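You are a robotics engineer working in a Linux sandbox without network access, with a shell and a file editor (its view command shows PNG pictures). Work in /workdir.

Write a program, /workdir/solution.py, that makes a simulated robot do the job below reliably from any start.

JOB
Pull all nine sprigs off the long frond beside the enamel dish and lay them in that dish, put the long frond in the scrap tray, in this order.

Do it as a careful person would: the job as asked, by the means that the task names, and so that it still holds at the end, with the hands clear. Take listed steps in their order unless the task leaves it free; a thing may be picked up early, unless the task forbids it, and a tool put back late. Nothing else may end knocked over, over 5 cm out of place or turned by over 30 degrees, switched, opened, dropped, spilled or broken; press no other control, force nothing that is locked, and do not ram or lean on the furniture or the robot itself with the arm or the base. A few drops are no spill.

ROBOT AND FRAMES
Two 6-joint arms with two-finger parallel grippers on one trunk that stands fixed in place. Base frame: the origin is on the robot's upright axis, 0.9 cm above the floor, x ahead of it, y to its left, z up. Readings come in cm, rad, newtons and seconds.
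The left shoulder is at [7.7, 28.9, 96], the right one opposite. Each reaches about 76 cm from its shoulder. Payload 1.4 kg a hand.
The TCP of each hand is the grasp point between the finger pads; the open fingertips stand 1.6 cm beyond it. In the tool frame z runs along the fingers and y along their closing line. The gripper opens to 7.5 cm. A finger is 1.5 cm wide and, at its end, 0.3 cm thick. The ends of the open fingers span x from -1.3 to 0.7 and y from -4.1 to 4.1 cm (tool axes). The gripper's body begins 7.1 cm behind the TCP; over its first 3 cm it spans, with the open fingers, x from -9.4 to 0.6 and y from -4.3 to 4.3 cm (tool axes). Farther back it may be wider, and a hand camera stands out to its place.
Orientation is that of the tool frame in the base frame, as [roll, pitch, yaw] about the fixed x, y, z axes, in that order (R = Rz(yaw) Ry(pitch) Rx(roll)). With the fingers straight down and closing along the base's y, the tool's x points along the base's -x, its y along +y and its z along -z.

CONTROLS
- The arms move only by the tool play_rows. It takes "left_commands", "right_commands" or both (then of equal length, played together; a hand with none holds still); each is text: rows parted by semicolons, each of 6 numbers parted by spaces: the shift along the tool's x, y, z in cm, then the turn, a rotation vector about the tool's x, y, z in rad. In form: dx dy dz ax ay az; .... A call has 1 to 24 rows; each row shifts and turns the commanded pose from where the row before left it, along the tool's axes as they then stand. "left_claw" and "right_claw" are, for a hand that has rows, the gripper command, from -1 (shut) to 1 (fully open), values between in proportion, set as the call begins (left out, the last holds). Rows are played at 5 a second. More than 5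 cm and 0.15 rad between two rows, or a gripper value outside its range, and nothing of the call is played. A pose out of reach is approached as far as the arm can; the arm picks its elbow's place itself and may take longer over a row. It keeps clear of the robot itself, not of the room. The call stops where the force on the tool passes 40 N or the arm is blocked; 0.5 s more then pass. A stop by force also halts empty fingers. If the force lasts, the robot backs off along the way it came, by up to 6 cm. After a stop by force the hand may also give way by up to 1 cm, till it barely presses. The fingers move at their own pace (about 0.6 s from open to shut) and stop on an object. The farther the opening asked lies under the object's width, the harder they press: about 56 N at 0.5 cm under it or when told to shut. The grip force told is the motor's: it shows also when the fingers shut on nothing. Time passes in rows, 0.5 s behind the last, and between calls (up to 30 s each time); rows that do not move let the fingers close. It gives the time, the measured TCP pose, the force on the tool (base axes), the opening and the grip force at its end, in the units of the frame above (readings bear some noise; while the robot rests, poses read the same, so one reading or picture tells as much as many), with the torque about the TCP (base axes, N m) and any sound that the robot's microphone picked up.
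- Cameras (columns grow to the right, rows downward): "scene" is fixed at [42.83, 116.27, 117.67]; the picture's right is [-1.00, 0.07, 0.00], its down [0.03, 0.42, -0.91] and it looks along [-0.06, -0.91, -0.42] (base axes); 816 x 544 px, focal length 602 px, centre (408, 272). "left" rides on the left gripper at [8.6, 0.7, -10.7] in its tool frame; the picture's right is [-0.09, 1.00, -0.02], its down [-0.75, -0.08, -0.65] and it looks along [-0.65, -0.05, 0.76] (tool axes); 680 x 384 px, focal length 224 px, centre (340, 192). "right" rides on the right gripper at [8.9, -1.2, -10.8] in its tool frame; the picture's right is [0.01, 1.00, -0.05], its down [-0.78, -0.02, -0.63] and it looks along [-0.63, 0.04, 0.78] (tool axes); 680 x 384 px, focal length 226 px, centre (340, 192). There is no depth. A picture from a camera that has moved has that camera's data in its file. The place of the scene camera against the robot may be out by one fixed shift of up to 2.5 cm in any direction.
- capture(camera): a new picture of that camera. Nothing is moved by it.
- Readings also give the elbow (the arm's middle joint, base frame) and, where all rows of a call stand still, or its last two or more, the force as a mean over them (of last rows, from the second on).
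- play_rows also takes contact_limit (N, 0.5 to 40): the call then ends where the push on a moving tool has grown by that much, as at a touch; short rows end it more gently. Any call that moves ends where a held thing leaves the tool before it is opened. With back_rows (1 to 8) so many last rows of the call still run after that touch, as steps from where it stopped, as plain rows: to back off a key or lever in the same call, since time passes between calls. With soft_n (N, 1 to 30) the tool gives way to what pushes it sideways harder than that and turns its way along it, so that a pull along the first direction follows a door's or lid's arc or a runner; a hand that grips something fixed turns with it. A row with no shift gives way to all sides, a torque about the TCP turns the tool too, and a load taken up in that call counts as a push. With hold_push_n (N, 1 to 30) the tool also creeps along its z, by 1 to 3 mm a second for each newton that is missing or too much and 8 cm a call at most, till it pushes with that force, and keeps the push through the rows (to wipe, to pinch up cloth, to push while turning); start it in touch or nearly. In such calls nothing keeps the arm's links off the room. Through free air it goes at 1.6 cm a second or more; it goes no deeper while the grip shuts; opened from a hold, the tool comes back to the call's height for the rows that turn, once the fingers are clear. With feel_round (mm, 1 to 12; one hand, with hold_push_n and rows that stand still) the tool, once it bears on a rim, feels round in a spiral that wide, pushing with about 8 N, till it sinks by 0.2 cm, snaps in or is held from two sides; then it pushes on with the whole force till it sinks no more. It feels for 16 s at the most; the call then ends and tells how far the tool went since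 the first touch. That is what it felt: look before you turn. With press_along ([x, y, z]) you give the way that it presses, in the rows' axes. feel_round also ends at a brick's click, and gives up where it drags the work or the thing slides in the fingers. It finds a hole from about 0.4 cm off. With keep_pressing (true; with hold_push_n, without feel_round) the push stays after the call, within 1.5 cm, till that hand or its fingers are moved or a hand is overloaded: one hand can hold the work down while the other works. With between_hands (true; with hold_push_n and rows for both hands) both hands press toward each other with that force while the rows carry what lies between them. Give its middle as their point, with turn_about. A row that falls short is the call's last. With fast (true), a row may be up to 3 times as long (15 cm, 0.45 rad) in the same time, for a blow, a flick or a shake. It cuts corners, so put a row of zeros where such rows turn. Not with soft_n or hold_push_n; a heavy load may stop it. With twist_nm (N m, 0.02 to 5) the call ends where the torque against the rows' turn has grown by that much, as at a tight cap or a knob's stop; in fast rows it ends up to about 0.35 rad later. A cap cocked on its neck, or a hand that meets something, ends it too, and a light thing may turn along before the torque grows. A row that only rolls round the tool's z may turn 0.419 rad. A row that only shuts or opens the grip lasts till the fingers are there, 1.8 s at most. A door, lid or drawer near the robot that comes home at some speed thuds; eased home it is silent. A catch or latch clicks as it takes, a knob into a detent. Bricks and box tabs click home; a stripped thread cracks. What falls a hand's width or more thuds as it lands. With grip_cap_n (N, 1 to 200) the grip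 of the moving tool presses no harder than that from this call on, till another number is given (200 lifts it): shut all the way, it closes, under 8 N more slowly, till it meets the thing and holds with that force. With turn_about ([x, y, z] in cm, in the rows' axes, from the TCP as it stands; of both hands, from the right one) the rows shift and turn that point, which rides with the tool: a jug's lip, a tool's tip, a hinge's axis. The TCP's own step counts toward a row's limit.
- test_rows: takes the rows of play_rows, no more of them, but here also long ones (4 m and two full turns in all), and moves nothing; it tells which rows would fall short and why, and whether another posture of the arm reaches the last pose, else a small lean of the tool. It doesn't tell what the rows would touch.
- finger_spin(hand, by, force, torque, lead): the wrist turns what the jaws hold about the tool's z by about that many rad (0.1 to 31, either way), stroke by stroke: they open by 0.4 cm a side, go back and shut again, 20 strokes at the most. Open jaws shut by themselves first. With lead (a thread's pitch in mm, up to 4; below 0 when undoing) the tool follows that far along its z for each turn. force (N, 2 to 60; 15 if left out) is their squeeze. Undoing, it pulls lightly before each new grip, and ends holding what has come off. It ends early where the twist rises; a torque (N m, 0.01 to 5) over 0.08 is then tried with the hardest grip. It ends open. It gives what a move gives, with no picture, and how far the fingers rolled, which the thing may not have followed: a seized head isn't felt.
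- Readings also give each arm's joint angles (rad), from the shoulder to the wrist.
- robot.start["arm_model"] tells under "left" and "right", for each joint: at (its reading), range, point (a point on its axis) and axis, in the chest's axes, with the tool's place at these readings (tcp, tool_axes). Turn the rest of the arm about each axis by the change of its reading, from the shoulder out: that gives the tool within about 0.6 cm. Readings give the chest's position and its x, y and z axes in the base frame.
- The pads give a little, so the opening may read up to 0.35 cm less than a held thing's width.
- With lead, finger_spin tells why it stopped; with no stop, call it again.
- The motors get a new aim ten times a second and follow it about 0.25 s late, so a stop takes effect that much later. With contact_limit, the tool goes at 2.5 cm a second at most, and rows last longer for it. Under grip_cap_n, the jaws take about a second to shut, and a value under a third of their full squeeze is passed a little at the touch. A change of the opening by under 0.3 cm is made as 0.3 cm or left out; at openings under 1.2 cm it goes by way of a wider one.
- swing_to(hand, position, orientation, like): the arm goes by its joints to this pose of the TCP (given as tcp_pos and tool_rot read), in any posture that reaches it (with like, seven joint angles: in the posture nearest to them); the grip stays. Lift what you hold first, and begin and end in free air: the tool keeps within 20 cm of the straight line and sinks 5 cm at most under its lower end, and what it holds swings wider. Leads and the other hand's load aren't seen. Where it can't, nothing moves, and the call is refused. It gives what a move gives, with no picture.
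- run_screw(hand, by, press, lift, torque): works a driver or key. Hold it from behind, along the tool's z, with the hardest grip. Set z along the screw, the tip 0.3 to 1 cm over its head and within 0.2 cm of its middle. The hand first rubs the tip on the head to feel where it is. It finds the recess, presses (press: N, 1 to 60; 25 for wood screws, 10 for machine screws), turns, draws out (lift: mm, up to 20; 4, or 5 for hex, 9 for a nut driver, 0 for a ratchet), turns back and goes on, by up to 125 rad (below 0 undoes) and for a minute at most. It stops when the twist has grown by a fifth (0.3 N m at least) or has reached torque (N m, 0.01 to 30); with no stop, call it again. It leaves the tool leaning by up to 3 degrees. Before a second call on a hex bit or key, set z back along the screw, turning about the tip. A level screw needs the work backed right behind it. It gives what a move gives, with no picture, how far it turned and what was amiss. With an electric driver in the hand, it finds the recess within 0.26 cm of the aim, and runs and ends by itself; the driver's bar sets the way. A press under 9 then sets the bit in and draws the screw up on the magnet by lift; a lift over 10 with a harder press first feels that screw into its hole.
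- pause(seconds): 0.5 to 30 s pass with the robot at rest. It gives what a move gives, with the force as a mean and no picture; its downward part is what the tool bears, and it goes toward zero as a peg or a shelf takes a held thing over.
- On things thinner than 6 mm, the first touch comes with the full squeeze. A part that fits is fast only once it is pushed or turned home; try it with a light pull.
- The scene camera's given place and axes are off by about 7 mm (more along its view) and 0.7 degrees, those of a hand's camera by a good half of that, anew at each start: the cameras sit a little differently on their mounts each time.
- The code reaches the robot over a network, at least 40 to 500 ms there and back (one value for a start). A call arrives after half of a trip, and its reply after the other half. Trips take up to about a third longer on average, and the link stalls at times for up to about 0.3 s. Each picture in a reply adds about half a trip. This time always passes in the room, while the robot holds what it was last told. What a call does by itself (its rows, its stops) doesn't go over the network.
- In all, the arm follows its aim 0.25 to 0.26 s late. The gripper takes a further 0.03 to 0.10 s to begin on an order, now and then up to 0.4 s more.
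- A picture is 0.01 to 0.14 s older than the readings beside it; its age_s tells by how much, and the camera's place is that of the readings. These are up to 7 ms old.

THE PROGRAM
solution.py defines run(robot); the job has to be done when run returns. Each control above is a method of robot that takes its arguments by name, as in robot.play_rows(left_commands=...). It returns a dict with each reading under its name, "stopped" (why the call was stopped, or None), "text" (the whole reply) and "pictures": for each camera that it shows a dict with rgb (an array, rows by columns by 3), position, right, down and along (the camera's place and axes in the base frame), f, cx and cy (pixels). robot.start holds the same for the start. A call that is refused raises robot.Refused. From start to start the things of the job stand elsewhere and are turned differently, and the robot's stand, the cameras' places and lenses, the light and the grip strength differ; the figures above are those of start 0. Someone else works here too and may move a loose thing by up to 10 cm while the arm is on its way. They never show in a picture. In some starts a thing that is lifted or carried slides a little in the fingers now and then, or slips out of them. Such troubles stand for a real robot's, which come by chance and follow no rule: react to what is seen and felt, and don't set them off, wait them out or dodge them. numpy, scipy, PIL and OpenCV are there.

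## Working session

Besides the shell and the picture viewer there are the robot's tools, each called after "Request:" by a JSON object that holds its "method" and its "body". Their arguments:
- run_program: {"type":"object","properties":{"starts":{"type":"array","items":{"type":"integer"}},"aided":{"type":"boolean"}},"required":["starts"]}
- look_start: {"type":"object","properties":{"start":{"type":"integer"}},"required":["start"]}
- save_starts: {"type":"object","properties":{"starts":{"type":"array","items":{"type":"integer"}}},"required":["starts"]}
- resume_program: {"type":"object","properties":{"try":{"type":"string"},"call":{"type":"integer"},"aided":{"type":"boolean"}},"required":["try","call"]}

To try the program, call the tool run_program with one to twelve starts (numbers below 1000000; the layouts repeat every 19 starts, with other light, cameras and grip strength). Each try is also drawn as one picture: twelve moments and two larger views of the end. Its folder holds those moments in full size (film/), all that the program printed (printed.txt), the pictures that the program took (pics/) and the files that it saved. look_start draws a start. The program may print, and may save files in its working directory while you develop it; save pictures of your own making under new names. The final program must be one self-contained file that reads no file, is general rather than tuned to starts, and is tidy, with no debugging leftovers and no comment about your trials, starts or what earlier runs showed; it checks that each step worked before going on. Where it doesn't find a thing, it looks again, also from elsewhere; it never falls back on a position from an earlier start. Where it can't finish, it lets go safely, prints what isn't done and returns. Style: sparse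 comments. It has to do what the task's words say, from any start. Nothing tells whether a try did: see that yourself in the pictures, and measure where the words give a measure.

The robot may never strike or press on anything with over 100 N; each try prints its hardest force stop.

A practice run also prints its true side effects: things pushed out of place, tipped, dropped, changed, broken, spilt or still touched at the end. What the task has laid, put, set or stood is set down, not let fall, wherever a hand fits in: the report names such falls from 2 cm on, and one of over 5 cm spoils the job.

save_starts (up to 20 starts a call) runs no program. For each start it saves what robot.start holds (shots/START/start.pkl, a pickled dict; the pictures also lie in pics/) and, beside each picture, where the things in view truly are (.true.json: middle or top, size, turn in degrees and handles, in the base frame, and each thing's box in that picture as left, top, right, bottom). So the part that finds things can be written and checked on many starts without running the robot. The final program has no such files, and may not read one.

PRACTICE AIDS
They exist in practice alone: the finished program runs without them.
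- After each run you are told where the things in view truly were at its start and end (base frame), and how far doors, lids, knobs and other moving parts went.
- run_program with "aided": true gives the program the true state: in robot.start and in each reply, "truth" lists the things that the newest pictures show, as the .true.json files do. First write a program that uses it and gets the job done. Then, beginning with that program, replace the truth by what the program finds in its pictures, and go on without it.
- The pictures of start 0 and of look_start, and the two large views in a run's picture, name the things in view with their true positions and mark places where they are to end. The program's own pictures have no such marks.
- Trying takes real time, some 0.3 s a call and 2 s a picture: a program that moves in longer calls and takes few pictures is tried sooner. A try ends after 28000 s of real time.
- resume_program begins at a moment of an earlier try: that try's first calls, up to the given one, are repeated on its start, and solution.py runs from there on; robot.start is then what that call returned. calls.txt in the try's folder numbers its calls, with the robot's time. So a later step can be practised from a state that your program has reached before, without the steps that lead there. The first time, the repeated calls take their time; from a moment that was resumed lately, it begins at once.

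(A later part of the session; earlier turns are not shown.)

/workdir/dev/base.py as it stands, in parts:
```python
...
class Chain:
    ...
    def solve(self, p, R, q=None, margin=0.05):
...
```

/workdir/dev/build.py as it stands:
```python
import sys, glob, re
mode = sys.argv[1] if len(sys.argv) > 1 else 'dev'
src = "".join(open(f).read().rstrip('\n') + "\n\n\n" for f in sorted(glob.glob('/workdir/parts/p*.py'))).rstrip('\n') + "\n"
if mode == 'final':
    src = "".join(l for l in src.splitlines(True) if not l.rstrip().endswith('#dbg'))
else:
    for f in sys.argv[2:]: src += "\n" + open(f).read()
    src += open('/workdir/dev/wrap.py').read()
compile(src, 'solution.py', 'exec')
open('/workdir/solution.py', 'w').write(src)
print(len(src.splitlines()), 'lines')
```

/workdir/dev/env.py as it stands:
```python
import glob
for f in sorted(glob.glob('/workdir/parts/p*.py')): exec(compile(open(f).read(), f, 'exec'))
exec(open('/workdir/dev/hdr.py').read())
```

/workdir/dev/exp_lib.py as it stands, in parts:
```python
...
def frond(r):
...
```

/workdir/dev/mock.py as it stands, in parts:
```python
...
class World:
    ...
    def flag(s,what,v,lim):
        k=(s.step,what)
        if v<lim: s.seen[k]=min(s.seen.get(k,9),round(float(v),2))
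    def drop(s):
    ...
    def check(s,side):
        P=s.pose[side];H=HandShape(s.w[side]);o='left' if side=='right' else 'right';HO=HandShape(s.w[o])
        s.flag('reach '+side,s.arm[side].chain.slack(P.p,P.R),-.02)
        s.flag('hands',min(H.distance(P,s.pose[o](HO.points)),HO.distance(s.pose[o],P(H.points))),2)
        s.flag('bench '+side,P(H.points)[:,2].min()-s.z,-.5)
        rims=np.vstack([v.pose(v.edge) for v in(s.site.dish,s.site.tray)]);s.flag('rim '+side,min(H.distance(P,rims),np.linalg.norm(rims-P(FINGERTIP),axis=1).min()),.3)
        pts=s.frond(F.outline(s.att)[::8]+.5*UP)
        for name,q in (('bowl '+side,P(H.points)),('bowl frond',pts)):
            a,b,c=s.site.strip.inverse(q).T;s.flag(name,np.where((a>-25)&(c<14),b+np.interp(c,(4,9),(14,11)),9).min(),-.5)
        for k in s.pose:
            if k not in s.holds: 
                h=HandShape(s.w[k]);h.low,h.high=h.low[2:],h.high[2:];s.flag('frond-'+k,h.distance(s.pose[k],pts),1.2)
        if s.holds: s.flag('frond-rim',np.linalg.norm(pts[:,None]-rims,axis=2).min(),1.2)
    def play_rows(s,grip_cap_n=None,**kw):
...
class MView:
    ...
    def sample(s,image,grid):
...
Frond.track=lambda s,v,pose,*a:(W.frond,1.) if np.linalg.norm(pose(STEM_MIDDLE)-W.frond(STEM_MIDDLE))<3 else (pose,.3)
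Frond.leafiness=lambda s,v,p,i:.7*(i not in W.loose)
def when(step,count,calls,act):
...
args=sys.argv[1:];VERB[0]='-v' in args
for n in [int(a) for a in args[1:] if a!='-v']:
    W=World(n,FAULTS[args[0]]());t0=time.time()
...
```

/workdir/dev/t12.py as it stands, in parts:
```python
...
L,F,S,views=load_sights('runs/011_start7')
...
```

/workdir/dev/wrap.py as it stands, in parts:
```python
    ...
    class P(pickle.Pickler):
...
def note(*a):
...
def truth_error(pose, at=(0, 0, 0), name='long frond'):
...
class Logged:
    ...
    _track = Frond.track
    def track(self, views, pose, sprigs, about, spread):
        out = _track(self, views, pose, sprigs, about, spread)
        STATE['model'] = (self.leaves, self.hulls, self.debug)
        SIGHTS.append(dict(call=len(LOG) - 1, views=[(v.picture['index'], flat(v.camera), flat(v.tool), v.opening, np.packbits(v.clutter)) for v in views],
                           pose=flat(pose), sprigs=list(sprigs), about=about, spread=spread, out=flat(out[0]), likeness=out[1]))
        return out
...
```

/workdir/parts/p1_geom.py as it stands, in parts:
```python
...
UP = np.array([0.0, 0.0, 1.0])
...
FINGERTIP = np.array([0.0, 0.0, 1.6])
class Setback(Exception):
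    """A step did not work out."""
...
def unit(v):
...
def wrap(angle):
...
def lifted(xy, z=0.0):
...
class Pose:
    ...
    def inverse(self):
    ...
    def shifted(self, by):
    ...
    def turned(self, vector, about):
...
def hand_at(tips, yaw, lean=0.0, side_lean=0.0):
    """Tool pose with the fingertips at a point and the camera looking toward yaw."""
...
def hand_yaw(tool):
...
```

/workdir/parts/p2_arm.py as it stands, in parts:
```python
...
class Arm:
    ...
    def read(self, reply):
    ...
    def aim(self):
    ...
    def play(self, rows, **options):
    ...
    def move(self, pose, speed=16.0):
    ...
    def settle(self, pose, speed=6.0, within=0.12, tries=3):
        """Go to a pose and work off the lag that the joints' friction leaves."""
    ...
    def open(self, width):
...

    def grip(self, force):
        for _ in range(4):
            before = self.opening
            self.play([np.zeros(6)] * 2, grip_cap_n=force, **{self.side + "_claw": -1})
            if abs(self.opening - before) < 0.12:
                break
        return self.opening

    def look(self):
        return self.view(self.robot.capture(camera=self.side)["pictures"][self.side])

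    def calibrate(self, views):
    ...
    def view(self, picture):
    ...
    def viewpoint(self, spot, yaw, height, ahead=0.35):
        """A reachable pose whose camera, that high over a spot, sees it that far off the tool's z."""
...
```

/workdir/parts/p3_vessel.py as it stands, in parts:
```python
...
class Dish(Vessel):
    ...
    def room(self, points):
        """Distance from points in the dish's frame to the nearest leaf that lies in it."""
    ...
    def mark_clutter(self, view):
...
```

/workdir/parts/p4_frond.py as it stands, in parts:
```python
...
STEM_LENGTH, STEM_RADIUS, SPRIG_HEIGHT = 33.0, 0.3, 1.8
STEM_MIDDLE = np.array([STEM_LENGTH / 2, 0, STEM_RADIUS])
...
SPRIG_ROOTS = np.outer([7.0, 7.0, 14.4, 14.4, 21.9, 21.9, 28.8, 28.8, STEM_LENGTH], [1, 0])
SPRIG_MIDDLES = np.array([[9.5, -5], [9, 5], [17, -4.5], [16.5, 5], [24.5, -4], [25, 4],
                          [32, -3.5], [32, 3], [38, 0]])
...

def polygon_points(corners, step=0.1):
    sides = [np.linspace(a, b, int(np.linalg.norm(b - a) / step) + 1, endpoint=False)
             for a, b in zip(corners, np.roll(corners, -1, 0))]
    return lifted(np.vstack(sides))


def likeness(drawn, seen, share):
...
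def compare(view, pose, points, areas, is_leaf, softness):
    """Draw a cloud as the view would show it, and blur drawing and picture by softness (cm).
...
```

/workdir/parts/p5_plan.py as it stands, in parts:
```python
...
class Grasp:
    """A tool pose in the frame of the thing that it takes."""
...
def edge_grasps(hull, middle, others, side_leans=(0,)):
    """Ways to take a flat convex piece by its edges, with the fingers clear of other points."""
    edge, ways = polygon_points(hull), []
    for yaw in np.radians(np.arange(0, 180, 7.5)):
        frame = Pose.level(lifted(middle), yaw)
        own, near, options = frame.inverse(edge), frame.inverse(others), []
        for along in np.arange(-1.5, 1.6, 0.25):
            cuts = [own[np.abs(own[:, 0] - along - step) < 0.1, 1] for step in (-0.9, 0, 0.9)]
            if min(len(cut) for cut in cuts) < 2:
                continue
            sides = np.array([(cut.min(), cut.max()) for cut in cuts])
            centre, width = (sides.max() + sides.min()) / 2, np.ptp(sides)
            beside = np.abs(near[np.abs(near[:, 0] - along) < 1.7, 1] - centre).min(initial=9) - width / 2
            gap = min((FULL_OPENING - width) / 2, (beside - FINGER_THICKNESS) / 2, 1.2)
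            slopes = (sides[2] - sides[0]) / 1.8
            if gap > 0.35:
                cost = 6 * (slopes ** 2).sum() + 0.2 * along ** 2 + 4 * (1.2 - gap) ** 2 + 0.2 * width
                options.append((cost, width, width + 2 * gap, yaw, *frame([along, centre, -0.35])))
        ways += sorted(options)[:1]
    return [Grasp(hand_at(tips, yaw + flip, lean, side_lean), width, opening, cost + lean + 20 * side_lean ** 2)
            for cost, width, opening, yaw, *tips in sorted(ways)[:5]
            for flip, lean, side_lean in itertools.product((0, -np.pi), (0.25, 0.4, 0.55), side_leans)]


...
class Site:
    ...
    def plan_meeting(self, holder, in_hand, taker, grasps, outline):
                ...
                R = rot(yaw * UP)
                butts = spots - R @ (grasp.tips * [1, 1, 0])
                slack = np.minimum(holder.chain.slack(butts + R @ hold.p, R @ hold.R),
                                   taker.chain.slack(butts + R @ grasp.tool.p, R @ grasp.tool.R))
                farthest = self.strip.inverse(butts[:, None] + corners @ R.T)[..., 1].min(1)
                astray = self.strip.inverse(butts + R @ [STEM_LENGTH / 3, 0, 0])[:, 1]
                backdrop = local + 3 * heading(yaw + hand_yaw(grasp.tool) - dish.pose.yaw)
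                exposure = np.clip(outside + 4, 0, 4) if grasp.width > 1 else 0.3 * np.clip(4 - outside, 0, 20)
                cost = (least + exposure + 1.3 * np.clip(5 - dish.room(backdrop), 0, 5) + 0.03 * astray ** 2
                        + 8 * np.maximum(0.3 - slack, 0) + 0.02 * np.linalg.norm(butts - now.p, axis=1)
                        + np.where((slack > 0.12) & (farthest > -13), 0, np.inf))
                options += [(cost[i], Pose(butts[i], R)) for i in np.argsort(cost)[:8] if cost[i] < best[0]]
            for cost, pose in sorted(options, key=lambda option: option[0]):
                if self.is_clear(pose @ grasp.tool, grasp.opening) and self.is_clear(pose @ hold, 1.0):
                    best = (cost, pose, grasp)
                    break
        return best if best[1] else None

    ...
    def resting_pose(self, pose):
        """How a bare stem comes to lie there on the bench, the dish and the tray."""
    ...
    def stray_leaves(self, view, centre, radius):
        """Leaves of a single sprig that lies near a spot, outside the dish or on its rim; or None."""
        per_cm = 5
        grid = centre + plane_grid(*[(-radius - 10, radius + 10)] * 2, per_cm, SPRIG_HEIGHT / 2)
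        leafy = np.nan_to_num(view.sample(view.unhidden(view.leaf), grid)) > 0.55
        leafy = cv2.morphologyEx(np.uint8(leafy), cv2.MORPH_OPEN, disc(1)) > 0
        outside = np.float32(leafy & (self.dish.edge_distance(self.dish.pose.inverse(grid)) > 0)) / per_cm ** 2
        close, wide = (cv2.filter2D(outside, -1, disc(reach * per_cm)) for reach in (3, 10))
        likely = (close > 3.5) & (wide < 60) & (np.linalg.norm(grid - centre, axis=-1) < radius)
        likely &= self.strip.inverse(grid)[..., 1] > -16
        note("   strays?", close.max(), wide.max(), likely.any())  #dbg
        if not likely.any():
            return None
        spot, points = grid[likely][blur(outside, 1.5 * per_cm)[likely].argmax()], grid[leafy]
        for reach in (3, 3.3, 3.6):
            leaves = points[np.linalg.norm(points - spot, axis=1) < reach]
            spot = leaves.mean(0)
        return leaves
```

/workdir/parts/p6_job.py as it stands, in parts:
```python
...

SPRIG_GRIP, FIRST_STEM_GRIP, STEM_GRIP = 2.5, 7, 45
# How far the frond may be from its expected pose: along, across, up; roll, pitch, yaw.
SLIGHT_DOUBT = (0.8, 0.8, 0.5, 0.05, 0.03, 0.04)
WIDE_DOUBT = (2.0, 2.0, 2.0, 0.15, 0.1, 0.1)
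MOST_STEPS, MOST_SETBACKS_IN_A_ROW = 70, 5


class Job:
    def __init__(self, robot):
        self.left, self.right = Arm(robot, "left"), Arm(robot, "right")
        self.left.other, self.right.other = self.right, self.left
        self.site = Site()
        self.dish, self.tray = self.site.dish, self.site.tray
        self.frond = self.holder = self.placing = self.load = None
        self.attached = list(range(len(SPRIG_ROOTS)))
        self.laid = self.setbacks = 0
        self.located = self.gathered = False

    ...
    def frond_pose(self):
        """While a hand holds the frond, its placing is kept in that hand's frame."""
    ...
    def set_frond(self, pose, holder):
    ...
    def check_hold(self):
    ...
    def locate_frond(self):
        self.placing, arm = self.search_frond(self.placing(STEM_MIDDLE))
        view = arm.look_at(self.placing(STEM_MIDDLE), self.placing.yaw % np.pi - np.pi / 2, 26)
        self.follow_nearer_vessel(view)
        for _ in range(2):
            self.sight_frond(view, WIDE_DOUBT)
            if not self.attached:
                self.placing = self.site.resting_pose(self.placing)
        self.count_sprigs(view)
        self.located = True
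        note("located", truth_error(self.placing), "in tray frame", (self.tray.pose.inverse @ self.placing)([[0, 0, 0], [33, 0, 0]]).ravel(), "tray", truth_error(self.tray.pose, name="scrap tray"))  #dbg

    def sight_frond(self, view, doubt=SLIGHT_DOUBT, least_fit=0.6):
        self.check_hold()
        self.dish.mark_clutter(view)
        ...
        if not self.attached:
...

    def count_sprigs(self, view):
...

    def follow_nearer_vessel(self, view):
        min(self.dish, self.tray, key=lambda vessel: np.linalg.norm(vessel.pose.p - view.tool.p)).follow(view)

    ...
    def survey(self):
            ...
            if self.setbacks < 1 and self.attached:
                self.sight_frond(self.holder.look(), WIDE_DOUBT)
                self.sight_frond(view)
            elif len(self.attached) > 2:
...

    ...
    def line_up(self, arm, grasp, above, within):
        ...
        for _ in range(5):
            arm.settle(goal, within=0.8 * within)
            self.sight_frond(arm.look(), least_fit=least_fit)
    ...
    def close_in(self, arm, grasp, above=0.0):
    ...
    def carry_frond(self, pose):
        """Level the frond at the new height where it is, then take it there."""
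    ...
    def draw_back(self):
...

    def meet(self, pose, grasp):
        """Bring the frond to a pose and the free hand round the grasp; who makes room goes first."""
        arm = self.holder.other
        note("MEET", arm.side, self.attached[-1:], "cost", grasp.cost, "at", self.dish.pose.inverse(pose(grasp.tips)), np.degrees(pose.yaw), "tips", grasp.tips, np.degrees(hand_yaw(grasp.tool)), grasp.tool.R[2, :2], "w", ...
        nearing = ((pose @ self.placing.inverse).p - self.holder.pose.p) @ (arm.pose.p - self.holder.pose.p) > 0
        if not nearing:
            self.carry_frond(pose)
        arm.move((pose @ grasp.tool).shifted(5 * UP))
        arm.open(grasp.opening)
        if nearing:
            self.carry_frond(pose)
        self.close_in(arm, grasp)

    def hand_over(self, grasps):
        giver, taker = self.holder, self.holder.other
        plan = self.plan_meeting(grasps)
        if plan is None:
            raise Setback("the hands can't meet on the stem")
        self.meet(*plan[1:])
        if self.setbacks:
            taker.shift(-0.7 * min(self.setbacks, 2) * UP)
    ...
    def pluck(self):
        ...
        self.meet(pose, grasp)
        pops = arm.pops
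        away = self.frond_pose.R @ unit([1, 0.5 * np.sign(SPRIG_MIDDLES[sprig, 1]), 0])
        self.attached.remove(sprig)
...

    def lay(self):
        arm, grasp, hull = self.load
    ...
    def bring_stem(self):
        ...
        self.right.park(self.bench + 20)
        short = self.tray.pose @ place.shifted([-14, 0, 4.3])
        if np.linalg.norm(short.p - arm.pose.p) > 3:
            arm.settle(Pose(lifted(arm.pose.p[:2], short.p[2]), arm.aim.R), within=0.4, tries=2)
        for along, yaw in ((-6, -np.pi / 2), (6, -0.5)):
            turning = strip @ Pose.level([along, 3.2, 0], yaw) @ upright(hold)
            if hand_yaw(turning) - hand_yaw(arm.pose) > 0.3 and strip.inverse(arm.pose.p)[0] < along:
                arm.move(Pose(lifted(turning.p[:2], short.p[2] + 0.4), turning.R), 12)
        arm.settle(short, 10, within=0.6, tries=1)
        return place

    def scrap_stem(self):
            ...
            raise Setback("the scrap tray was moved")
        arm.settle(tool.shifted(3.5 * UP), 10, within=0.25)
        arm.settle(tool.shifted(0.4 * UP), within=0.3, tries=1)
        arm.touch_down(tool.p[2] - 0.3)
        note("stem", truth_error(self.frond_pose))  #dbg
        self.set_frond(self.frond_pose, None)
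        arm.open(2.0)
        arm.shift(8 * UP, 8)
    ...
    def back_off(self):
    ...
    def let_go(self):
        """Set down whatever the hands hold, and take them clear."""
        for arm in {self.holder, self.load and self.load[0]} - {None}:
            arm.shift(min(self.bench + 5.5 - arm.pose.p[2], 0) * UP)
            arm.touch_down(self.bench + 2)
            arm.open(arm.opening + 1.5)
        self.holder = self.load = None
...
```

```bash
cd /workdir; grep -E '^\[(9[0-9]|1[0-3][0-9]) ' runs/015_start70/notes.txt | cut -c1-200; python3 dev/see.py runs/015_start70 126 148 207 241
```

```text
[90 131s] == pluck
[92 134s]     sight 0.95 x [0.33 0.78 0.1 ] [ 2.4  0.3 -0.3] ERR [-1.9  -1.8   0.16] yaw -4.4 truetilt 2 tilt [-0.6  2.1]
[92 134s]    leafiness [0.5  0.72 0.58 0.67 0.62 0.74 0.59 0.58 0.  ]
[92 134s] plan 7 3.18
[92 134s] MEET left [7] cost 2.88 at [-9.   -0.    4.25] 80.05 tips [32.3   3.64 -0.35] -142.5 [-0.25  0.  ] w 4.42 6.64
[97 142s]     sight 0.87 x [-0.08 -1.15 -0.08] [-0.5 -0.6 -0.7] ERR [-0.88 -1.47  0.07] yaw -4.3 truetilt 1 tilt [0.1 0.2]
[97 142s]    line_up 3.0 [ 0.95 -1.12 -0.28] [ 0.2 -0.2 -0.6]
[99 143s]     sight 0.88 x [ 0.22 -0.18 -0.12] [-0.4 -0.2  0.4] ERR [-0.74 -1.28 -0.  ] yaw -3.9 truetilt 1 tilt [ 0.4 -0.2]
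[99 143s]    line_up 3.0 [-0.27 -0.2   0.12] [ 0.3 -0.4  0.3]
[105 149s]     sight 0.82 x [-0.25 -0.09 -0.07] [-0.2  0.1  0.2] ERR [-0.74 -1.54 -0.1 ] yaw -3.8 truetilt 1 tilt [ 0.3 -0.4]
[105 149s]    line_up 0.0 [ 0.07  0.22 -0.2 ] [-0.  -0.   0.2]
[108 152s]     sight 0.81 x [-0.22  0.06 -0.04] [-0.   0.1 -0. ] ERR [-0.74 -1.75 -0.16] yaw -3.8 truetilt 1 tilt [ 0.2 -0.4]
[108 152s]    line_up 0.0 [ 0.08  0.18 -0.18] [-0.1  0.1  0.1]
[111 154s]     sight 0.83 x [-0.02  0.09  0.03] [-0.1 -0.  -0. ] ERR [-0.8  -1.72 -0.07] yaw -4.0 truetilt 1 tilt [ 0.2 -0.6]
[111 154s]    line_up 0.0 [ 0.01  0.16 -0.1 ] [-0.4  0.3 -0.3]
[112 154s]     sight 0.82 x [-0.03  0.01  0.  ] [ 0.   0.1 -0.1] ERR [-0.8  -1.75 -0.08] yaw -4.0 truetilt 1 tilt [ 0.2 -0.5]
[112 154s]    line_up 0.0 [ 0.04  0.16 -0.13] [-0.5  0.3 -0.4]
[113 154s]     sight 0.82 x [-0.02  0.    0.02] [ 0.   0.1 -0. ] ERR [-0.8  -1.76 -0.08] yaw -4.1 truetilt 1 tilt [ 0.1 -0.5]
[113 154s]    line_up 0.0 [ 0.05  0.16 -0.14] [-0.6  0.3 -0.4]
[113 154s] SETBACK the left hand didn't come into line
[114 159s] == pluck
[117 163s]     sight 0.94 x [0.3  1.2  0.38] [1.1 0.9 0.2] ERR [-1.77 -1.96  0.16] yaw -3.8 truetilt 1 tilt [-1.1  0.7]
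[117 163s]    leafiness [0.49 0.72 0.6  0.67 0.63 0.74 0.58 0.57 0.  ]
[117 163s] plan 7 3.19
[117 163s] MEET left [7] cost 2.88 at [-9.    0.    4.25] 80.05 tips [32.3   3.64 -0.35] -142.5 [-0.25  0.  ] w 4.42 6.64
[121 170s]     sight 0.87 x [-0.06 -0.99 -0.13] [-0.5 -0.7 -0.7] ERR [-0.88 -1.54  0.09] yaw -4.7 truetilt 1 tilt [0.2 0.1]
[121 170s]    line_up 3.0 [ 0.5  -0.99 -0.32] [-0.2 -0.6 -0.7]
[123 172s]     sight 0.87 x [ 0.21 -0.27 -0.14] [-0.4 -0.2  0.5] ERR [-0.7  -1.37 -0.01] yaw -4.2 truetilt 1 tilt [ 0.4 -0.2]
[123 172s]    line_up 3.0 [-0.02 -0.19  0.12] [ 0.4 -0.3  0.1]
[126 174s]     sight 0.81 x [-0.2  -0.09 -0.03] [-0.3  0.2  0. ] ERR [-0.66 -1.59 -0.1 ] yaw -4.2 truetilt 1 tilt [ 0.2 -0.5]
[126 174s]    line_up 0.0 [ 0.2   0.05 -0.26] [ 0.1 -0.1  0.2]
[127 180s]      HEARD play_rows heard: pop
[128 182s] SETBACK the fingers shut on no sprig
[130 184s] == pluck
[134 190s]     sight 0.94 x [0.2  1.34 0.39] [1.  0.5 0.4] ERR [-1.79 -1.77  0.3 ] yaw -4.5 truetilt 1 tilt [-0.8  0.5]
[134 190s]    leafiness [0.53 0.73 0.59 0.67 0.64 0.75 0.61 0.01 0.  ]
[134 190s] plan 6 3.3
[134 190s] MEET left [6] cost 2.89 at [-4.5  -1.5   4.25] 98.05 tips [32.21 -4.51 -0.35] -52.5 [-0.25  0.  ] w 3.81 6.08
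```

View /workdir/v/a.png

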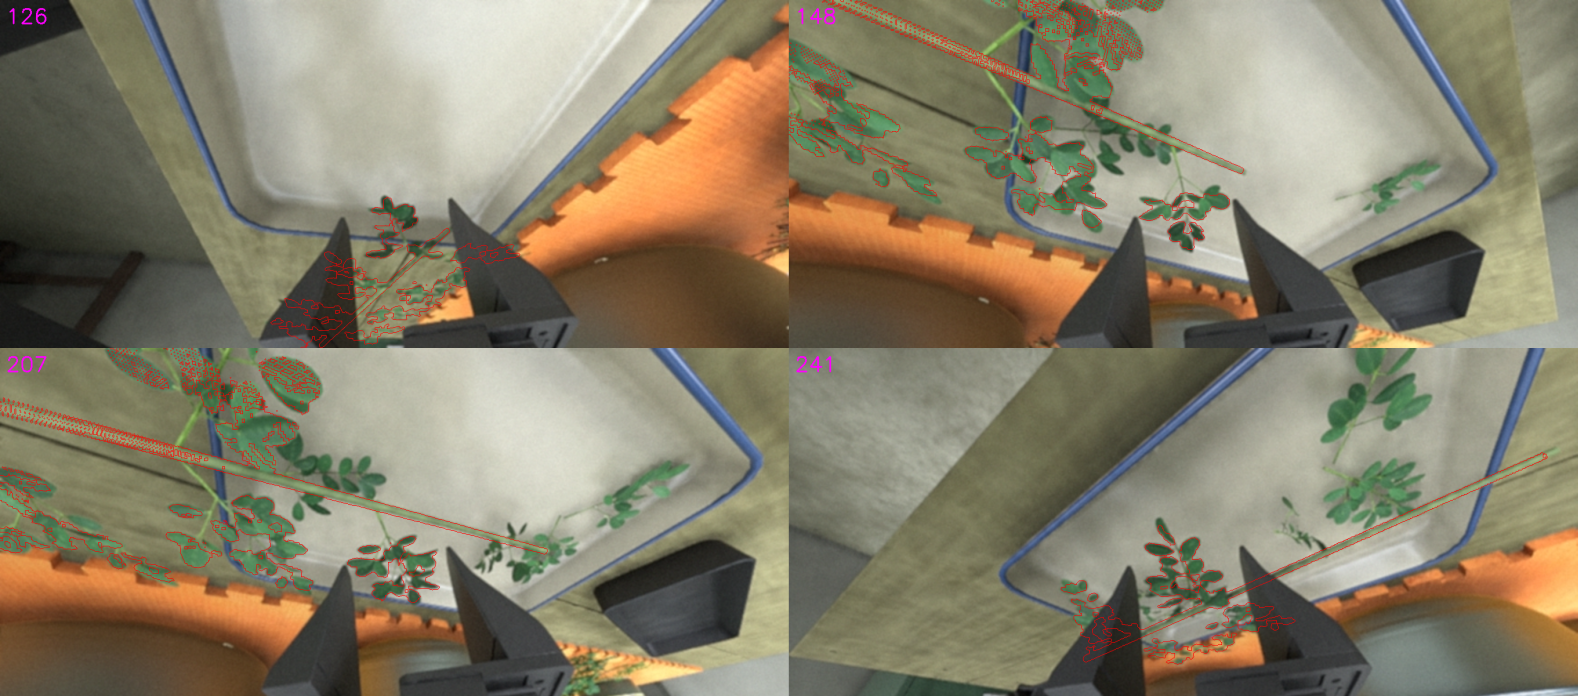

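```bash
cd /workdir; cat > /tmp/ed.py <<'E'
def edit(name, *pairs):
    import glob
    p=glob.glob(f'/workdir/parts/{name}*')[0] if '/' not in name else name; s=open(p).read()
    for a,b in zip(pairs[::2],pairs[1::2]):
        if isinstance(a,tuple):
            i=s.index(a[0]); j=s.index(a[1],i); s=s[:i]+b+s[j:]
        else:
            assert s.count(a)==1,(s.count(a),a); s=s.replace(a,b)
    open(p,'w').write(s)
E
cp /tmp/ed.py dev/ed.py; python3 - <<'E'
exec(open('/workdir/dev/ed.py').read())
edit('p2',
("    def grip(self, force):","    def look(self):"),'''    def grip(self, force):
        """Shut the jaws with that force; gives the opening once they have come to rest."""
        self.play([np.zeros(6)] * 4, grip_cap_n=force, **{self.side + "_claw": -1})
        for _ in range(3):
            before = self.opening
            self.play([np.zeros(6)] * 2)
            if abs(self.opening - before) < 0.12:
                break
        return self.opening

''')
edit('p4',
("    def track(self, views","def polygon_points"),'''    def track(self, view, pose, sprigs, about, spread):
        """Refine a pose until the drawn frond covers the pictured one; also tells how well it does.

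        spread is the doubt about the pose: shifts along and turns about the frond's axes at a point.
        """
        cloud, x = self.cloud(sprigs), np.zeros(6)
        for softness in np.geomspace(1.3, 0.1, 16):
            now = pose @ Pose().turned(x[3:], about).shifted(x[:3])
            where, slope, drawn, seen, share = compare(view, now, *cloud, softness)
            change = -np.c_[slope, np.cross(where - about, slope)]
            weight = 80 * share / ((0.25 * drawn.max(initial=0.01)) ** 2 + (seen - drawn) ** 2)
            x += np.linalg.solve(np.diag(spread ** -2) + change.T * weight @ change,
                                 change.T * weight @ (seen - drawn) - x / spread ** 2)
        self.last = [x]  #dbg
        return pose @ Pose().turned(x[3:], about).shifted(x[:3]), likeness(drawn, seen, share)

    def leafiness(self, view, pose):
        """How leafy each sprig's place looks; nan where it is mostly hidden or seen too flatly."""
        image = np.where(view.clutter | view.near_hand, np.nan, view.leaf)
        values = np.full(len(self.leaves), np.nan)
        for sprig, leaves in enumerate(map(pose, self.leaves)):
            seen = view.sample(image, leaves[None])
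            if np.isfinite(seen).mean() > 0.4 and unit(view.camera.p - leaves.mean(0))[2] > 0.55:
                values[sprig] = np.nanmean(seen)
        return values


''')
edit('p5',
"np.arange(0, 180, 7.5)","np.arange(-180, 180, 7.5)",
"np.abs(near[:, 0] - along) < 1.7","np.abs(near[:, 0] - along - 0.25) < 1.85",
"frame([along, centre, -0.35])","frame([along - 0.3, centre, -0.2])",
"""    return [Grasp(hand_at(tips, yaw + flip, lean, side_lean), width, opening, cost + lean + 20 * side_lean ** 2)
            for cost, width, opening, yaw, *tips in sorted(ways)[:5]
            for flip, lean, side_lean in itertools.product((0, -np.pi), (0.25, 0.4, 0.55), side_leans)]
""","""    return [Grasp(hand_at(tips, yaw, lean, side_lean), width, opening, cost + lean + 20 * side_lean ** 2)
            for cost, width, opening, yaw, *tips in sorted(ways)[:12]
            for lean, side_lean in itertools.product((0.25, 0.4, 0.55), side_leans)]
""",
"""        likely &= self.strip.inverse(grid)[..., 1] > -16
""","""        likely &= (np.abs(self.strip.inverse(grid)[..., 1]) < 16) & (unit(view.camera.p - grid)[..., 2] > 0.5)
""")
edit('p6',
"SPRIG_GRIP, FIRST_STEM_GRIP, STEM_GRIP = 2.5, 7, 45","SPRIG_GRIP, FIRST_STEM_GRIP, STEM_GRIP = 1.5, 7, 45",
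"""SLIGHT_DOUBT = (0.8, 0.8, 0.5, 0.05, 0.03, 0.04)
WIDE_DOUBT = (2.0, 2.0, 2.0, 0.15, 0.1, 0.1)
MOST_STEPS, MOST_SETBACKS_IN_A_ROW = 70, 5
""","""SLIGHT_DOUBT = np.array([0.8, 0.8, 0.5, 0.05, 0.03, 0.04])
WIDE_DOUBT = np.array([2.0, 2.0, 2.0, 0.15, 0.1, 0.1])
MOST_STEPS, MOST_SETBACKS_IN_A_ROW, MOST_TRIES = 70, 5, 3
""",
"""        self.laid = self.setbacks = 0
""","""        self.tries = np.zeros(len(SPRIG_ROOTS))
        self.laid = self.setbacks = 0
""",
"""            self.sight_frond(view, WIDE_DOUBT)
            if not self.attached:
                self.placing = self.site.resting_pose(self.placing)
        self.count_sprigs(view)
""","""            self.sight_frond(view, wide=True)
            if not self.attached:
                self.placing = self.site.resting_pose(self.placing)
""",
("    def sight_frond(","    def follow_nearer_vessel"),'''    def sight_frond(self, view, wide=False, least_fit=0.6):
        """Bring the frond's pose, and the list of its sprigs, up to date from a picture."""
        self.check_hold()
        self.dish.mark_clutter(view)
        about = self.placing.inverse(FINGERTIP) if self.holder else STEM_MIDDLE
        guesses = [self.attached] + [self.sprigs_seen(view)] * bool(self.holder)
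        for sprigs in guesses:
            doubt = WIDE_DOUBT if wide else SLIGHT_DOUBT
            if not sprigs:  # a bare stem shows neither its height nor, from close by, a shift along it
                doubt = doubt * [1 if wide else 0.02, 1, 0.02, 0.02, 0.02, 1]
            pose, fit = self.frond.track(view, self.frond_pose, sprigs, about, doubt)
            note("    sight", fit, "x", self.frond.last[0][:3], np.degrees(self.frond.last[0][3:]).round(1), truth_error(pose), "tilt", np.degrees(pose.R[2, :2]).round(1))  #dbg
            if fit > least_fit:
                self.set_frond(pose, self.holder)
                if self.sprigs_seen(view) != self.attached: note("ATTACHED", self.attached, "->", self.sprigs_seen(view), self.frond.leafiness(view, self.frond_pose))  #dbg
                self.attached = self.sprigs_seen(view)
                return
        raise Setback("the frond isn't where it was expected")

    def sprigs_seen(self, view):
        return [sprig for sprig, leafy in enumerate(self.frond.leafiness(view, self.frond_pose))
                if (not leafy < 0.1 if sprig in self.attached else leafy > 0.25 and self.tries[sprig] < MOST_TRIES)]

''',
"""                self.sight_frond(self.holder.look(), WIDE_DOUBT)
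""","""                self.sight_frond(self.holder.look(), wide=True)
""",
"""                raise
        self.count_sprigs(view)
""","""                raise
""",
"arm.settle(goal, within=0.8 * within)","arm.settle(goal, within=0.68 * within)",
("    def meet(self","    def hand_over"),'''    def meet(self, pose, grasp):
        """Bring the frond to a pose and the free hand over the grasp; who makes room goes first."""
        arm = self.holder.other
        note("MEET", arm.side, self.attached[-1:], "cost", grasp.cost, "at", self.dish.pose.inverse(pose(grasp.tips)), np.degrees(pose.yaw), "tips", grasp.tips, np.degrees(hand_yaw(grasp.tool)), grasp.tool.R[2, :2], "w", grasp.width, grasp.opening)  #dbg
        nearing = ((pose @ self.placing.inverse).p - self.holder.pose.p) @ (arm.pose.p - self.holder.pose.p) > 0
        tool = pose @ grasp.tool
        over_tip = None if self.attached else arm.viewpoint(pose([STEM_LENGTH, 0, 0]), hand_yaw(tool), 23)
        if not nearing:
            self.carry_frond(pose)
        # Coming from the same side to the look and to the grasp takes up the joints' play alike.
        arm.move(over_tip.shifted(4 * pose.R[:, 0]) if over_tip else tool.shifted(5 * UP))
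        arm.open(grasp.opening)
        if nearing:
            self.carry_frond(pose)
        if over_tip:
            arm.move(over_tip)
            self.sight_frond(arm.look(), wide=True)
        self.close_in(arm, grasp)

''',
("        pops = arm.pops\n","    def lay(self)"),'''        if sprig in self.attached and self.pull_off(sprig):
            self.load = arm, grasp, hull
        else:
            raise Setback("no sprig came away in the fingers")

    def pull_off(self, sprig):
        """Pinch the sprig between the left fingers and pull it up, or else outward, till it pops off."""
        arm = self.left
        start, pops = arm.aim, arm.pops
        outward = self.frond_pose.R @ lifted(unit(SPRIG_MIDDLES[sprig] - SPRIG_ROOTS[sprig]))
        self.tries[sprig] += 1
        arm.grip(SPRIG_GRIP * self.tries[sprig])
        width = arm.opening  #dbg
        for pull in (1.9 * UP, 3.0 * UP, 0 * UP, 3.5 * outward, 0 * UP):
            if arm.pops == pops and not arm.empty:
                arm.move(start.shifted(pull), 3)
        if arm.pops > pops or (arm.empty and self.tries[sprig] > 1):
            self.attached.remove(sprig)
        note("   width", width, arm.opening, "pull", arm.aim.p - start.p)  #dbg
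        if arm.pops == pops or arm.empty:
            return False
        arm.move(start.shifted(1.8 * outward + 3 * UP), 4)
        self.tries[sprig] = MOST_TRIES
        return True

''',
"""        short = self.tray.pose @ place.shifted([-14, 0, 4.3])
""","""        short = self.tray.pose @ place.shifted([-14, 0, 5.5])
""",
"""        arm.settle(short, 10, within=0.6, tries=1)
""","""        arm.settle(short, 10, within=0.6, tries=1)
        self.check_hold()
""",
"""        arm.settle(tool.shifted(3.5 * UP), 10, within=0.25)
""","""        arm.settle(tool.shifted(5.5 * UP), 10, within=0.25)
""",
"""        note("stem", truth_error(self.frond_pose))  #dbg
""","""        note("stem", truth_error(self.frond_pose))  #dbg
        self.check_hold()
""",
'''        """Set down whatever the hands hold, and take them clear."""
''','''        """Set down whatever the hands hold, and take them clear."""
        self.back_off()
        with contextlib.suppress(Setback):
            self.draw_back()
''')
edit('/workdir/dev/wrap.py',
"""    def track(self, views, pose, sprigs, about, spread):
        out = _track(self, views, pose, sprigs, about, spread)
""","""    def track(self, view, pose, sprigs, about, spread):
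        out = _track(self, view, pose, sprigs, about, spread); views = [view]
""")
edit('/workdir/dev/mock.py',"Frond.leafiness=lambda s,v,p,i:.7*(i not in W.loose)","Frond.leafiness=lambda s,v,p:np.array([.7*(i not in W.loose) for i in range(9)])",
"        if s.holds: s.flag('frond-rim'","        if s.holds: s.flag('front',-s.site.strip.inverse(s.frond([[15,0,0]]+[F.leaves[i].mean(0) for i in s.att]))[:,1].max(),-11)\n        if s.holds: s.flag('frond-rim'")
E
(python3 dev/mock.py none 0 1 2 3 4 5 6 7 8 9 > /tmp/m1.txt 2>&1 & python3 dev/mock.py none 10 11 12 13 14 15 16 17 18 > /tmp/m2.txt 2>&1; wait); cat /tmp/m1.txt /tmp/m2.txt | cut -c1-260
```

```text
0 in dish 9 stem -2.4 regrips 1 383s 231 calls 69 pics cpu 15 pluck/bowl left:-0.58 scrap_stem/bowl frond:-1.68
1 in dish 9 stem -2.4 regrips 0 351s 207 calls 64 pics cpu 13 learn_frond/bowl right:-4.48 pluck/hands:1.48 scrap_stem/bowl frond:-1.55
2 in dish 9 stem -2.4 regrips 1 387s 232 calls 69 pics cpu 15 learn_frond/bowl right:-2.86 scrap_stem/bowl frond:-1.59
3 in dish 9 stem -2.4 regrips 0 351s 207 calls 64 pics cpu 13 pick_up_frond/frond-rim:1.18 pluck/hands:1.48 pluck/front:-11.1 scrap_stem/bowl frond:-1.52
4 in dish 9 stem -2.4 regrips 1 393s 230 calls 69 pics cpu 17 scrap_stem/bowl frond:-1.49
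5 in dish 9 stem -2.4 regrips 0 339s 208 calls 64 pics cpu 9 pluck/hands:1.47 scrap_stem/bowl frond:-1.54
6 in dish 9 stem -2.4 regrips 1 384s 231 calls 69 pics cpu 13 learn_frond/bowl right:-2.44 scrap_stem/bowl frond:-1.52 scrap_stem/bowl left:-3.38
7 in dish 9 stem -2.4 regrips 0 344s 206 calls 64 pics cpu 14 pluck/hands:1.47 scrap_stem/bowl frond:-1.55
8 in dish 9 stem -2.4 regrips 1 386s 231 calls 69 pics cpu 16 pluck/hands:1.41 scrap_stem/bowl frond:-1.51
9 in dish 9 stem -2.4 regrips 0 344s 207 calls 64 pics cpu 9 learn_frond/bowl right:-1.37 pick_up_frond/frond-rim:1.12 pluck/hands:1.47 scrap_stem/bowl frond:-1.62 scrap_stem/bowl left:-1.28
10 in dish 9 stem -2.4 regrips 0 347s 207 calls 64 pics cpu 11 pluck/hands:1.46 scrap_stem/bowl frond:-1.56
11 in dish 9 stem -2.4 regrips 1 371s 230 calls 69 pics cpu 29 pluck/front:-11.5 scrap_stem/bowl frond:-1.49
12 in dish 9 stem -2.4 regrips 1 386s 231 calls 69 pics cpu 18 scrap_stem/bowl frond:-1.53
13 in dish 9 stem -2.4 regrips 0 346s 207 calls 64 pics cpu 11 learn_frond/bowl right:-4.38 pluck/hands:1.47 scrap_stem/bowl frond:-1.58
14 in dish 9 stem -2.4 regrips 0 340s 207 calls 64 pics cpu 9 pluck/hands:1.47 scrap_stem/bowl frond:-1.55
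15 in dish 9 stem -2.4 regrips 1 382s 231 calls 69 pics cpu 11 scrap_stem/bowl frond:-1.62
16 in dish 9 stem -2.4 regrips 0 348s 207 calls 64 pics cpu 9 pluck/hands:1.47 scrap_stem/bowl frond:-1.59
17 in dish 9 stem -2.4 regrips 1 387s 232 calls 69 pics cpu 11 scrap_stem/bowl frond:-1.55
18 in dish 9 stem -2.4 regrips 1 391s 231 calls 69 pics cpu 14 pick_up_frond/front:-13.02 pluck/front:-11.49 scrap_stem/bowl frond:-1.53
```

```bash
cd /workdir; python3 - <<'E'
exec(open('/workdir/dev/ed.py').read())
edit('p5',
"""                cost = (least + exposure + 1.3 * np.clip(5 - dish.room(backdrop), 0, 5) + 0.03 * astray ** 2
                        + 8 * np.maximum(0.3 - slack, 0) + 0.02 * np.linalg.norm(butts - now.p, axis=1)
""","""                cost = (least + exposure + 1.3 * np.clip(5 - dish.room(backdrop), 0, 5)
                        + 0.03 * astray ** 2 + 1.5 * np.maximum(astray - 8, 0)
                        + 8 * np.maximum(0.3 - slack, 0) + 0.02 * np.linalg.norm(butts - now.p, axis=1)
""")
edit('p6',"[along, 3.2, 0]","[along, 5, 0]")
E
(python3 dev/mock.py none 6 9 0 11 > /tmp/m1.txt 2>&1 ; python3 dev/mock.py nudge 0 3 6 >> /tmp/m1.txt 2>&1 ) & (python3 dev/mock.py slip 0 3 6 > /tmp/m2.txt 2>&1;  python3 dev/mock.py shed 0 3 6 >> /tmp/m2.txt 2>&1); wait; cat /tmp/m1.txt /tmp/m2.txt | cut -c1-220; python3 dev/build.py dev
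```

```text
6 in dish 9 stem -2.4 regrips 1 384s 231 calls 69 pics cpu 15 learn_frond/bowl right:-2.44 scrap_stem/bowl left:-3.38 scrap_stem/bowl frond:-0.56
9 in dish 9 stem -2.4 regrips 0 344s 207 calls 64 pics cpu 13 learn_frond/bowl right:-1.37 pick_up_frond/frond-rim:1.12 pluck/hands:1.47 scrap_stem/bowl left:-1.28
0 in dish 9 stem -2.4 regrips 1 383s 231 calls 69 pics cpu 14 pluck/bowl left:-0.58
11 in dish 9 stem -2.4 regrips 1 371s 230 calls 69 pics cpu 28 pluck/front:-11.5
    pick_up_frond SETBACK the frond isn't where it was expected
    scrap_stem SETBACK the scrap tray was moved
0 in dish 9 stem -2.4 regrips 1 392s 236 calls 73 pics cpu 17
    pick_up_frond SETBACK the frond isn't where it was expected
    scrap_stem SETBACK the scrap tray was moved
3 in dish 9 stem -2.4 regrips 0 365s 213 calls 68 pics cpu 12 pick_up_frond/front:-12.59 pluck/hands:1.46
    pick_up_frond SETBACK the frond isn't where it was expected
    scrap_stem SETBACK the scrap tray was moved
6 in dish 9 stem -2.4 regrips 1 405s 237 calls 73 pics cpu 12 learn_frond/bowl right:-2.44 scrap_stem/bowl left:-4.0 scrap_stem/bowl frond:-3.55
    pluck SETBACK the frond slipped out of the hand
    lay SETBACK a sprig slipped out of the hand
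    pluck SETBACK the frond slipped out of the hand
    scrap_stem SETBACK the frond slipped out of the hand
0 in dish 9 stem -2.4 regrips 2 536s 330 calls 91 pics cpu 22 pick_up_frond/frond-rim:0.44 scrap_stem/fall:-2.7
    pluck SETBACK the frond slipped out of the hand
    lay SETBACK a sprig slipped out of the hand
    pluck SETBACK the frond slipped out of the hand
    scrap_stem SETBACK the frond slipped out of the hand
3 in dish 9 stem -2.4 regrips 1 502s 305 calls 86 pics cpu 18 pick_up_frond/frond-rim:0.59 pluck/hands:1.48 lay/hands:-1.54 locate_frond/hands:-2.23 pluck/bowl left:-0.51 lay/bowl left:-0.56 scrap_stem/fall:-2.7
Traceback (most recent call last):
  File "/workdir/parts/p6_job.py", line 159, in survey
    self.sight_frond(view)
    ~~~~~~~~~~~~~~~~^^^^^^
  File "/workdir/parts/p6_job.py", line 120, in sight_frond
    self.check_hold()
    ~~~~~~~~~~~~~~~^^
  File "/workdir/parts/p6_job.py", line 44, in check_hold
    raise Setback("the frond slipped out of the hand")
Setback: the frond slipped out of the hand

During handling of the above exception, another exception occurred:

Traceback (most recent call last):
  File "/workdir/dev/mock.py", line 112, in <module>
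    try: run(W)
         ~~~^^^
  File "/workdir/parts/p6_job.py", line 501, in run
    job.work()
    ~~~~~~~~^^
  File "/workdir/parts/p6_job.py", line 473, in work
    self.next_step()()
    ~~~~~~~~~~~~~~~~^^
  File "/workdir/parts/p6_job.py", line 278, in pluck
    self.survey()
    ~~~~~~~~~~~^^
  File "/workdir/parts/p6_job.py", line 163, in survey
    self.sight_frond(self.holder.look(), wide=True)
                     ^^^^^^^^^^^^^^^^
AttributeError: 'NoneType' object has no attribute 'look'
6 in dish 0 stem 75.7 regrips 0 57s 34 calls 22 pics cpu 1 learn_frond/bowl right:-2.44
    pluck ATTACHED [0, 1, 2, 3, 4, 5, 6, 7, 8] -> [0, 2, 3, 4, 5, 6, 7, 8] [0.7 0.  0.7 0.7 0.7 0.7 0.7 0.7 0.7]
    pluck ATTACHED [0, 2, 3, 4, 5, 6, 7, 8] -> [0, 2, 3, 4, 5, 6, 7] [0.7 0.  0.7 0.7 0.7 0.7 0.7 0.7 0. ]
    pluck SETBACK no sprig came away in the fingers
    gather STRAY left [-18.52  -4.25   0.9 ] 283 108
    gather STRAY right [-18.52  -4.25   0.9 ] 283 108
    gather STRAY right [-18.54  -4.24   0.9 ] 292 108
    gather STRAY right [-18.55  -4.25   0.9 ] 293 108
    gather STRAY right [-46.74   1.71   0.9 ] 420 108
    gather STRAY right [-46.89   1.54   0.9 ] 419 108
    gather STRAY right [-46.85   1.53   0.9 ] 418 108
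0 in dish 9 stem -2.4 regrips 1 427s 254 calls 76 pics cpu 14
    pluck ATTACHED [0, 1, 2, 3, 4, 5, 6, 7, 8] -> [0, 2, 3, 4, 5, 6, 7, 8] [0.7 0.  0.7 0.7 0.7 0.7 0.7 0.7 0.7]
    pluck ATTACHED [0, 2, 3, 4, 5, 6, 7, 8] -> [0, 2, 3, 4, 5, 6, 7] [0.7 0.  0.7 0.7 0.7 0.7 0.7 0.7 0. ]
    pluck SETBACK no sprig came away in the fingers
    gather STRAY left [-18.51   4.69   0.9 ] 302 108
    gather STRAY left [-18.51   4.71   0.9 ] 293 108
    gather STRAY left [-18.51   4.7    0.9 ] 294 108
    gather STRAY left [-46.06  13.47   0.9 ] 424 108
    gather STRAY right [-46.06  13.47   0.9 ] 424 108
    gather STRAY right [-46.06  13.45   0.9 ] 417 108
    gather STRAY right [-46.09  13.41   0.9 ] 412 108
3 in dish 9 stem -2.4 regrips 0 376s 230 calls 72 pics cpu 12 pick_up_frond/frond-rim:1.18 pluck/hands:1.77
    pluck ATTACHED [0, 1, 2, 3, 4, 5, 6, 7, 8] -> [0, 2, 3, 4, 5, 6, 7] [0.7 0.  0.7 0.7 0.7 0.7 0.7 0.7 0. ]
    gather STRAY left [-19.11   2.24   0.9 ] 294 108
    gather STRAY left [-19.14   2.21   0.9 ] 292 108
    gather STRAY left [-19.09   2.19   0.9 ] 291 108
    gather STRAY left [-49.91  -0.09   0.9 ] 413 108
    gather STRAY right [-49.91  -0.09   0.9 ] 413 108
    gather STRAY right [-49.92  -0.07   0.9 ] 415 108
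    gather STRAY right [-49.93  -0.06   0.9 ] 411 108
6 in dish 9 stem -2.4 regrips 1 401s 245 calls 74 pics cpu 10 learn_frond/bowl right:-2.44 gather/bowl left:-3.38 gather/bowl frond:-0.56 lay/bowl frond:-0.56 scrap_stem/bowl frond:-0.56 scrap_stem/bowl left:-2.94
1684 lines
```

```bash
cd /workdir; python3 - <<'E'
exec(open('/workdir/dev/ed.py').read())
edit('p6',"""        try:
            self.sight_frond(view)
        except Setback:
            self.check_hold()
""","""        self.check_hold()
        try:
            self.sight_frond(view)
        except Setback:
""")
edit('/workdir/dev/mock.py',"        if v<lim: s.seen","        if v<lim-1.5 and '-f' in sys.argv: print('FLAG',k,round(v,1),*[(n,s.site.strip.inverse(P.p).round(1),round(np.degrees(hand_yaw(P))),P.R[:,2].round(2)) for n,P in s.pose.items()])\n        if v<lim: s.seen")
E
python3 dev/build.py dev; sed -i "s/if a!='-v'/if a[0]!='-'/" dev/mock.py; python3 dev/mock.py none 6 -f | cut -c1-220|sed 's/array//g' | head -12; python3 dev/mock.py slip 3 -f -v | sed 's/array//g' | grep -B4 -A1 FLAG | cut -c1-220 | head -50
```

```text
1684 lines
FLAG ('learn_frond', 'bowl right') -2.1 ('left', ([37.9, -3.8, 18.8]), 22, ([-0.04, -0.03, -1.  ])) ('right', ([-25.9,  -2.9,   8.2]), 42, ([-0.1 , -0.07, -0.99]))
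FLAG ('learn_frond', 'bowl right') -2.4 ('left', ([37.9, -3.8, 18.8]), 22, ([-0.04, -0.03, -1.  ])) ('right', ([-27.1,  -3.3,   8. ]), 21, ([-0.13, -0.08, -0.99]))
FLAG ('learn_frond', 'bowl right') -2.1 ('left', ([37.9, -3.8, 18.8]), 22, ([-0.04, -0.03, -1.  ])) ('right', ([-30.1,  -4.1,   8. ]), 21, ([-0.13, -0.07, -0.99]))
FLAG ('scrap_stem', 'bowl left') -3.4 ('left', ([23.9, -8.6,  8. ]), 112, ([-0.11,  0.27, -0.96])) ('right', ([-57. ,   8.6,  21.6]), 0, ([-0., -0., -1.]))
FLAG ('scrap_stem', 'bowl left') -2.9 ('left', ([25.8, -8.1,  8. ]), 112, ([-0.11,  0.27, -0.96])) ('right', ([-57. ,   8.6,  21.6]), 0, ([-0., -0., -1.]))
FLAG ('scrap_stem', 'bowl left') -2.4 ('left', ([27.8, -7.6,  8. ]), 112, ([-0.11,  0.27, -0.96])) ('right', ([-57. ,   8.6,  21.6]), 0, ([-0., -0., -1.]))
6 in dish 9 stem -2.4 regrips 1 384s 231 calls 69 pics cpu 15 learn_frond/bowl right:-2.44 scrap_stem/bowl left:-3.38 scrap_stem/bowl frond:-0.56
    pluck    width 3.8 3.8 pull [0.  0.  1.9]
    pluck SETBACK the frond slipped out of the hand
    pluck == lay
    lay   LAY [-6.11  5.76  1.61] -12.675937162904283 -0.9256373912272359
FLAG ('lay', 'hands') 0.5 ('left', ([-8.5,  5.7,  8.4]), -65, ([ 0.37, -0.09, -0.93])) ('right', ([-16.9,  -1.2,  14. ]), -62, ([-0.25,  0.46, -0.85]))
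FLAG ('lay', 'hands') 0.4 ('left', ([-7.8,  5.5,  8.2]), -35, ([ 0.36,  0.11, -0.93])) ('right', ([-16.9,  -1.2,  14. ]), -62, ([-0.25,  0.46, -0.85]))
FLAG ('lay', 'hands') 0.1 ('left', ([-7.6,  5.5,  8.1]), -28, ([ 0.35,  0.15, -0.93])) ('right', ([-16.9,  -1.2,  14. ]), -62, ([-0.25,  0.46, -0.85]))
FLAG ('lay', 'hands') -0.4 ('left', ([-7.4,  5.4,  8.1]), -20, ([ 0.32,  0.2 , -0.93])) ('right', ([-16.9,  -1.2,  14. ]), -62, ([-0.25,  0.46, -0.85]))
FLAG ('lay', 'hands') -1.0 ('left', ([-7.2,  5.4,  8. ]), -13, ([ 0.3 ,  0.24, -0.93])) ('right', ([-16.9,  -1.2,  14. ]), -62, ([-0.25,  0.46, -0.85]))
FLAG ('lay', 'hands') -0.9 ('left', ([-7.2,  5.4,  7.2]), -13, ([ 0.3 ,  0.24, -0.93])) ('right', ([-16.9,  -1.2,  14. ]), -62, ([-0.25,  0.46, -0.85]))
FLAG ('lay', 'hands') -0.7 ('left', ([-7.2,  5.4,  6.4]), -13, ([ 0.3 ,  0.24, -0.93])) ('right', ([-16.9,  -1.2,  14. ]), -62, ([-0.25,  0.46, -0.85]))
FLAG ('lay', 'hands') -0.4 ('left', ([-7.2,  5.4,  5.3]), -13, ([ 0.3 ,  0.24, -0.93])) ('right', ([-16.9,  -1.2,  14. ]), -62, ([-0.25,  0.46, -0.85]))
FLAG ('lay', 'hands') -0.1 ('left', ([-7.2,  5.4,  4.2]), -13, ([ 0.3 ,  0.24, -0.93])) ('right', ([-16.9,  -1.2,  14. ]), -62, ([-0.25,  0.46, -0.85]))
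FLAG ('lay', 'hands') 0.1 ('left', ([-7.2,  5.4,  3.1]), -13, ([ 0.3 ,  0.24, -0.93])) ('right', ([-16.9,  -1.2,  14. ]), -62, ([-0.25,  0.46, -0.85]))
    lay    release [ 0. -0. -0.] 3.8
FLAG ('lay', 'hands') 0.1 ('left', ([-7.2,  5.4,  3.1]), -13, ([ 0.3 ,  0.24, -0.93])) ('right', ([-16.9,  -1.2,  14. ]), -62, ([-0.25,  0.46, -0.85]))
FLAG ('lay', 'hands') -0.2 ('left', ([-7.2,  5.4,  4.5]), -13, ([ 0.3 ,  0.24, -0.93])) ('right', ([-16.9,  -1.2,  14. ]), -62, ([-0.25,  0.46, -0.85]))
FLAG ('lay', 'hands') -0.5 ('left', ([-7.2,  5.4,  5.9]), -13, ([ 0.3 ,  0.24, -0.93])) ('right', ([-16.9,  -1.2,  14. ]), -62, ([-0.25,  0.46, -0.85]))
FLAG ('lay', 'hands') -0.9 ('left', ([-7.2,  5.4,  7.3]), -13, ([ 0.3 ,  0.24, -0.93])) ('right', ([-16.9,  -1.2,  14. ]), -62, ([-0.25,  0.46, -0.85]))
FLAG ('lay', 'hands') -1.2 ('left', ([-7.2,  5.4,  8.7]), -13, ([ 0.3 ,  0.24, -0.93])) ('right', ([-16.9,  -1.2,  14. ]), -62, ([-0.25,  0.46, -0.85]))
FLAG ('lay', 'hands') -1.5 ('left', ([-7.2,  5.4, 10.1]), -13, ([ 0.3 ,  0.24, -0.93])) ('right', ([-16.9,  -1.2,  14. ]), -62, ([-0.25,  0.46, -0.85]))
    lay == locate_frond
FLAG ('locate_frond', 'hands') -2.2 ('left', ([-7.2,  5.4, 10.1]), -13, ([ 0.3 ,  0.24, -0.93])) ('right', ([-19.6,   0. ,  14.6]), -57, ([-0.27,  0.4 , -0.88]))
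FLAG ('locate_frond', 'hands') -1.4 ('left', ([-7.2,  5.4, 10.1]), -13, ([ 0.3 ,  0.24, -0.93])) ('right', ([-22.3,   1.2,  15.3]), -51, ([-0.28,  0.35, -0.9 ]))
FLAG ('locate_frond', 'hands') -0.7 ('left', ([-7.2,  5.4, 10.1]), -13, ([ 0.3 ,  0.24, -0.93])) ('right', ([-25. ,   2.4,  15.9]), -46, ([-0.28,  0.29, -0.92]))
    locate_frond spot [38.83  7.71 74.2 ] [38.83  7.71 77.4 ]
```

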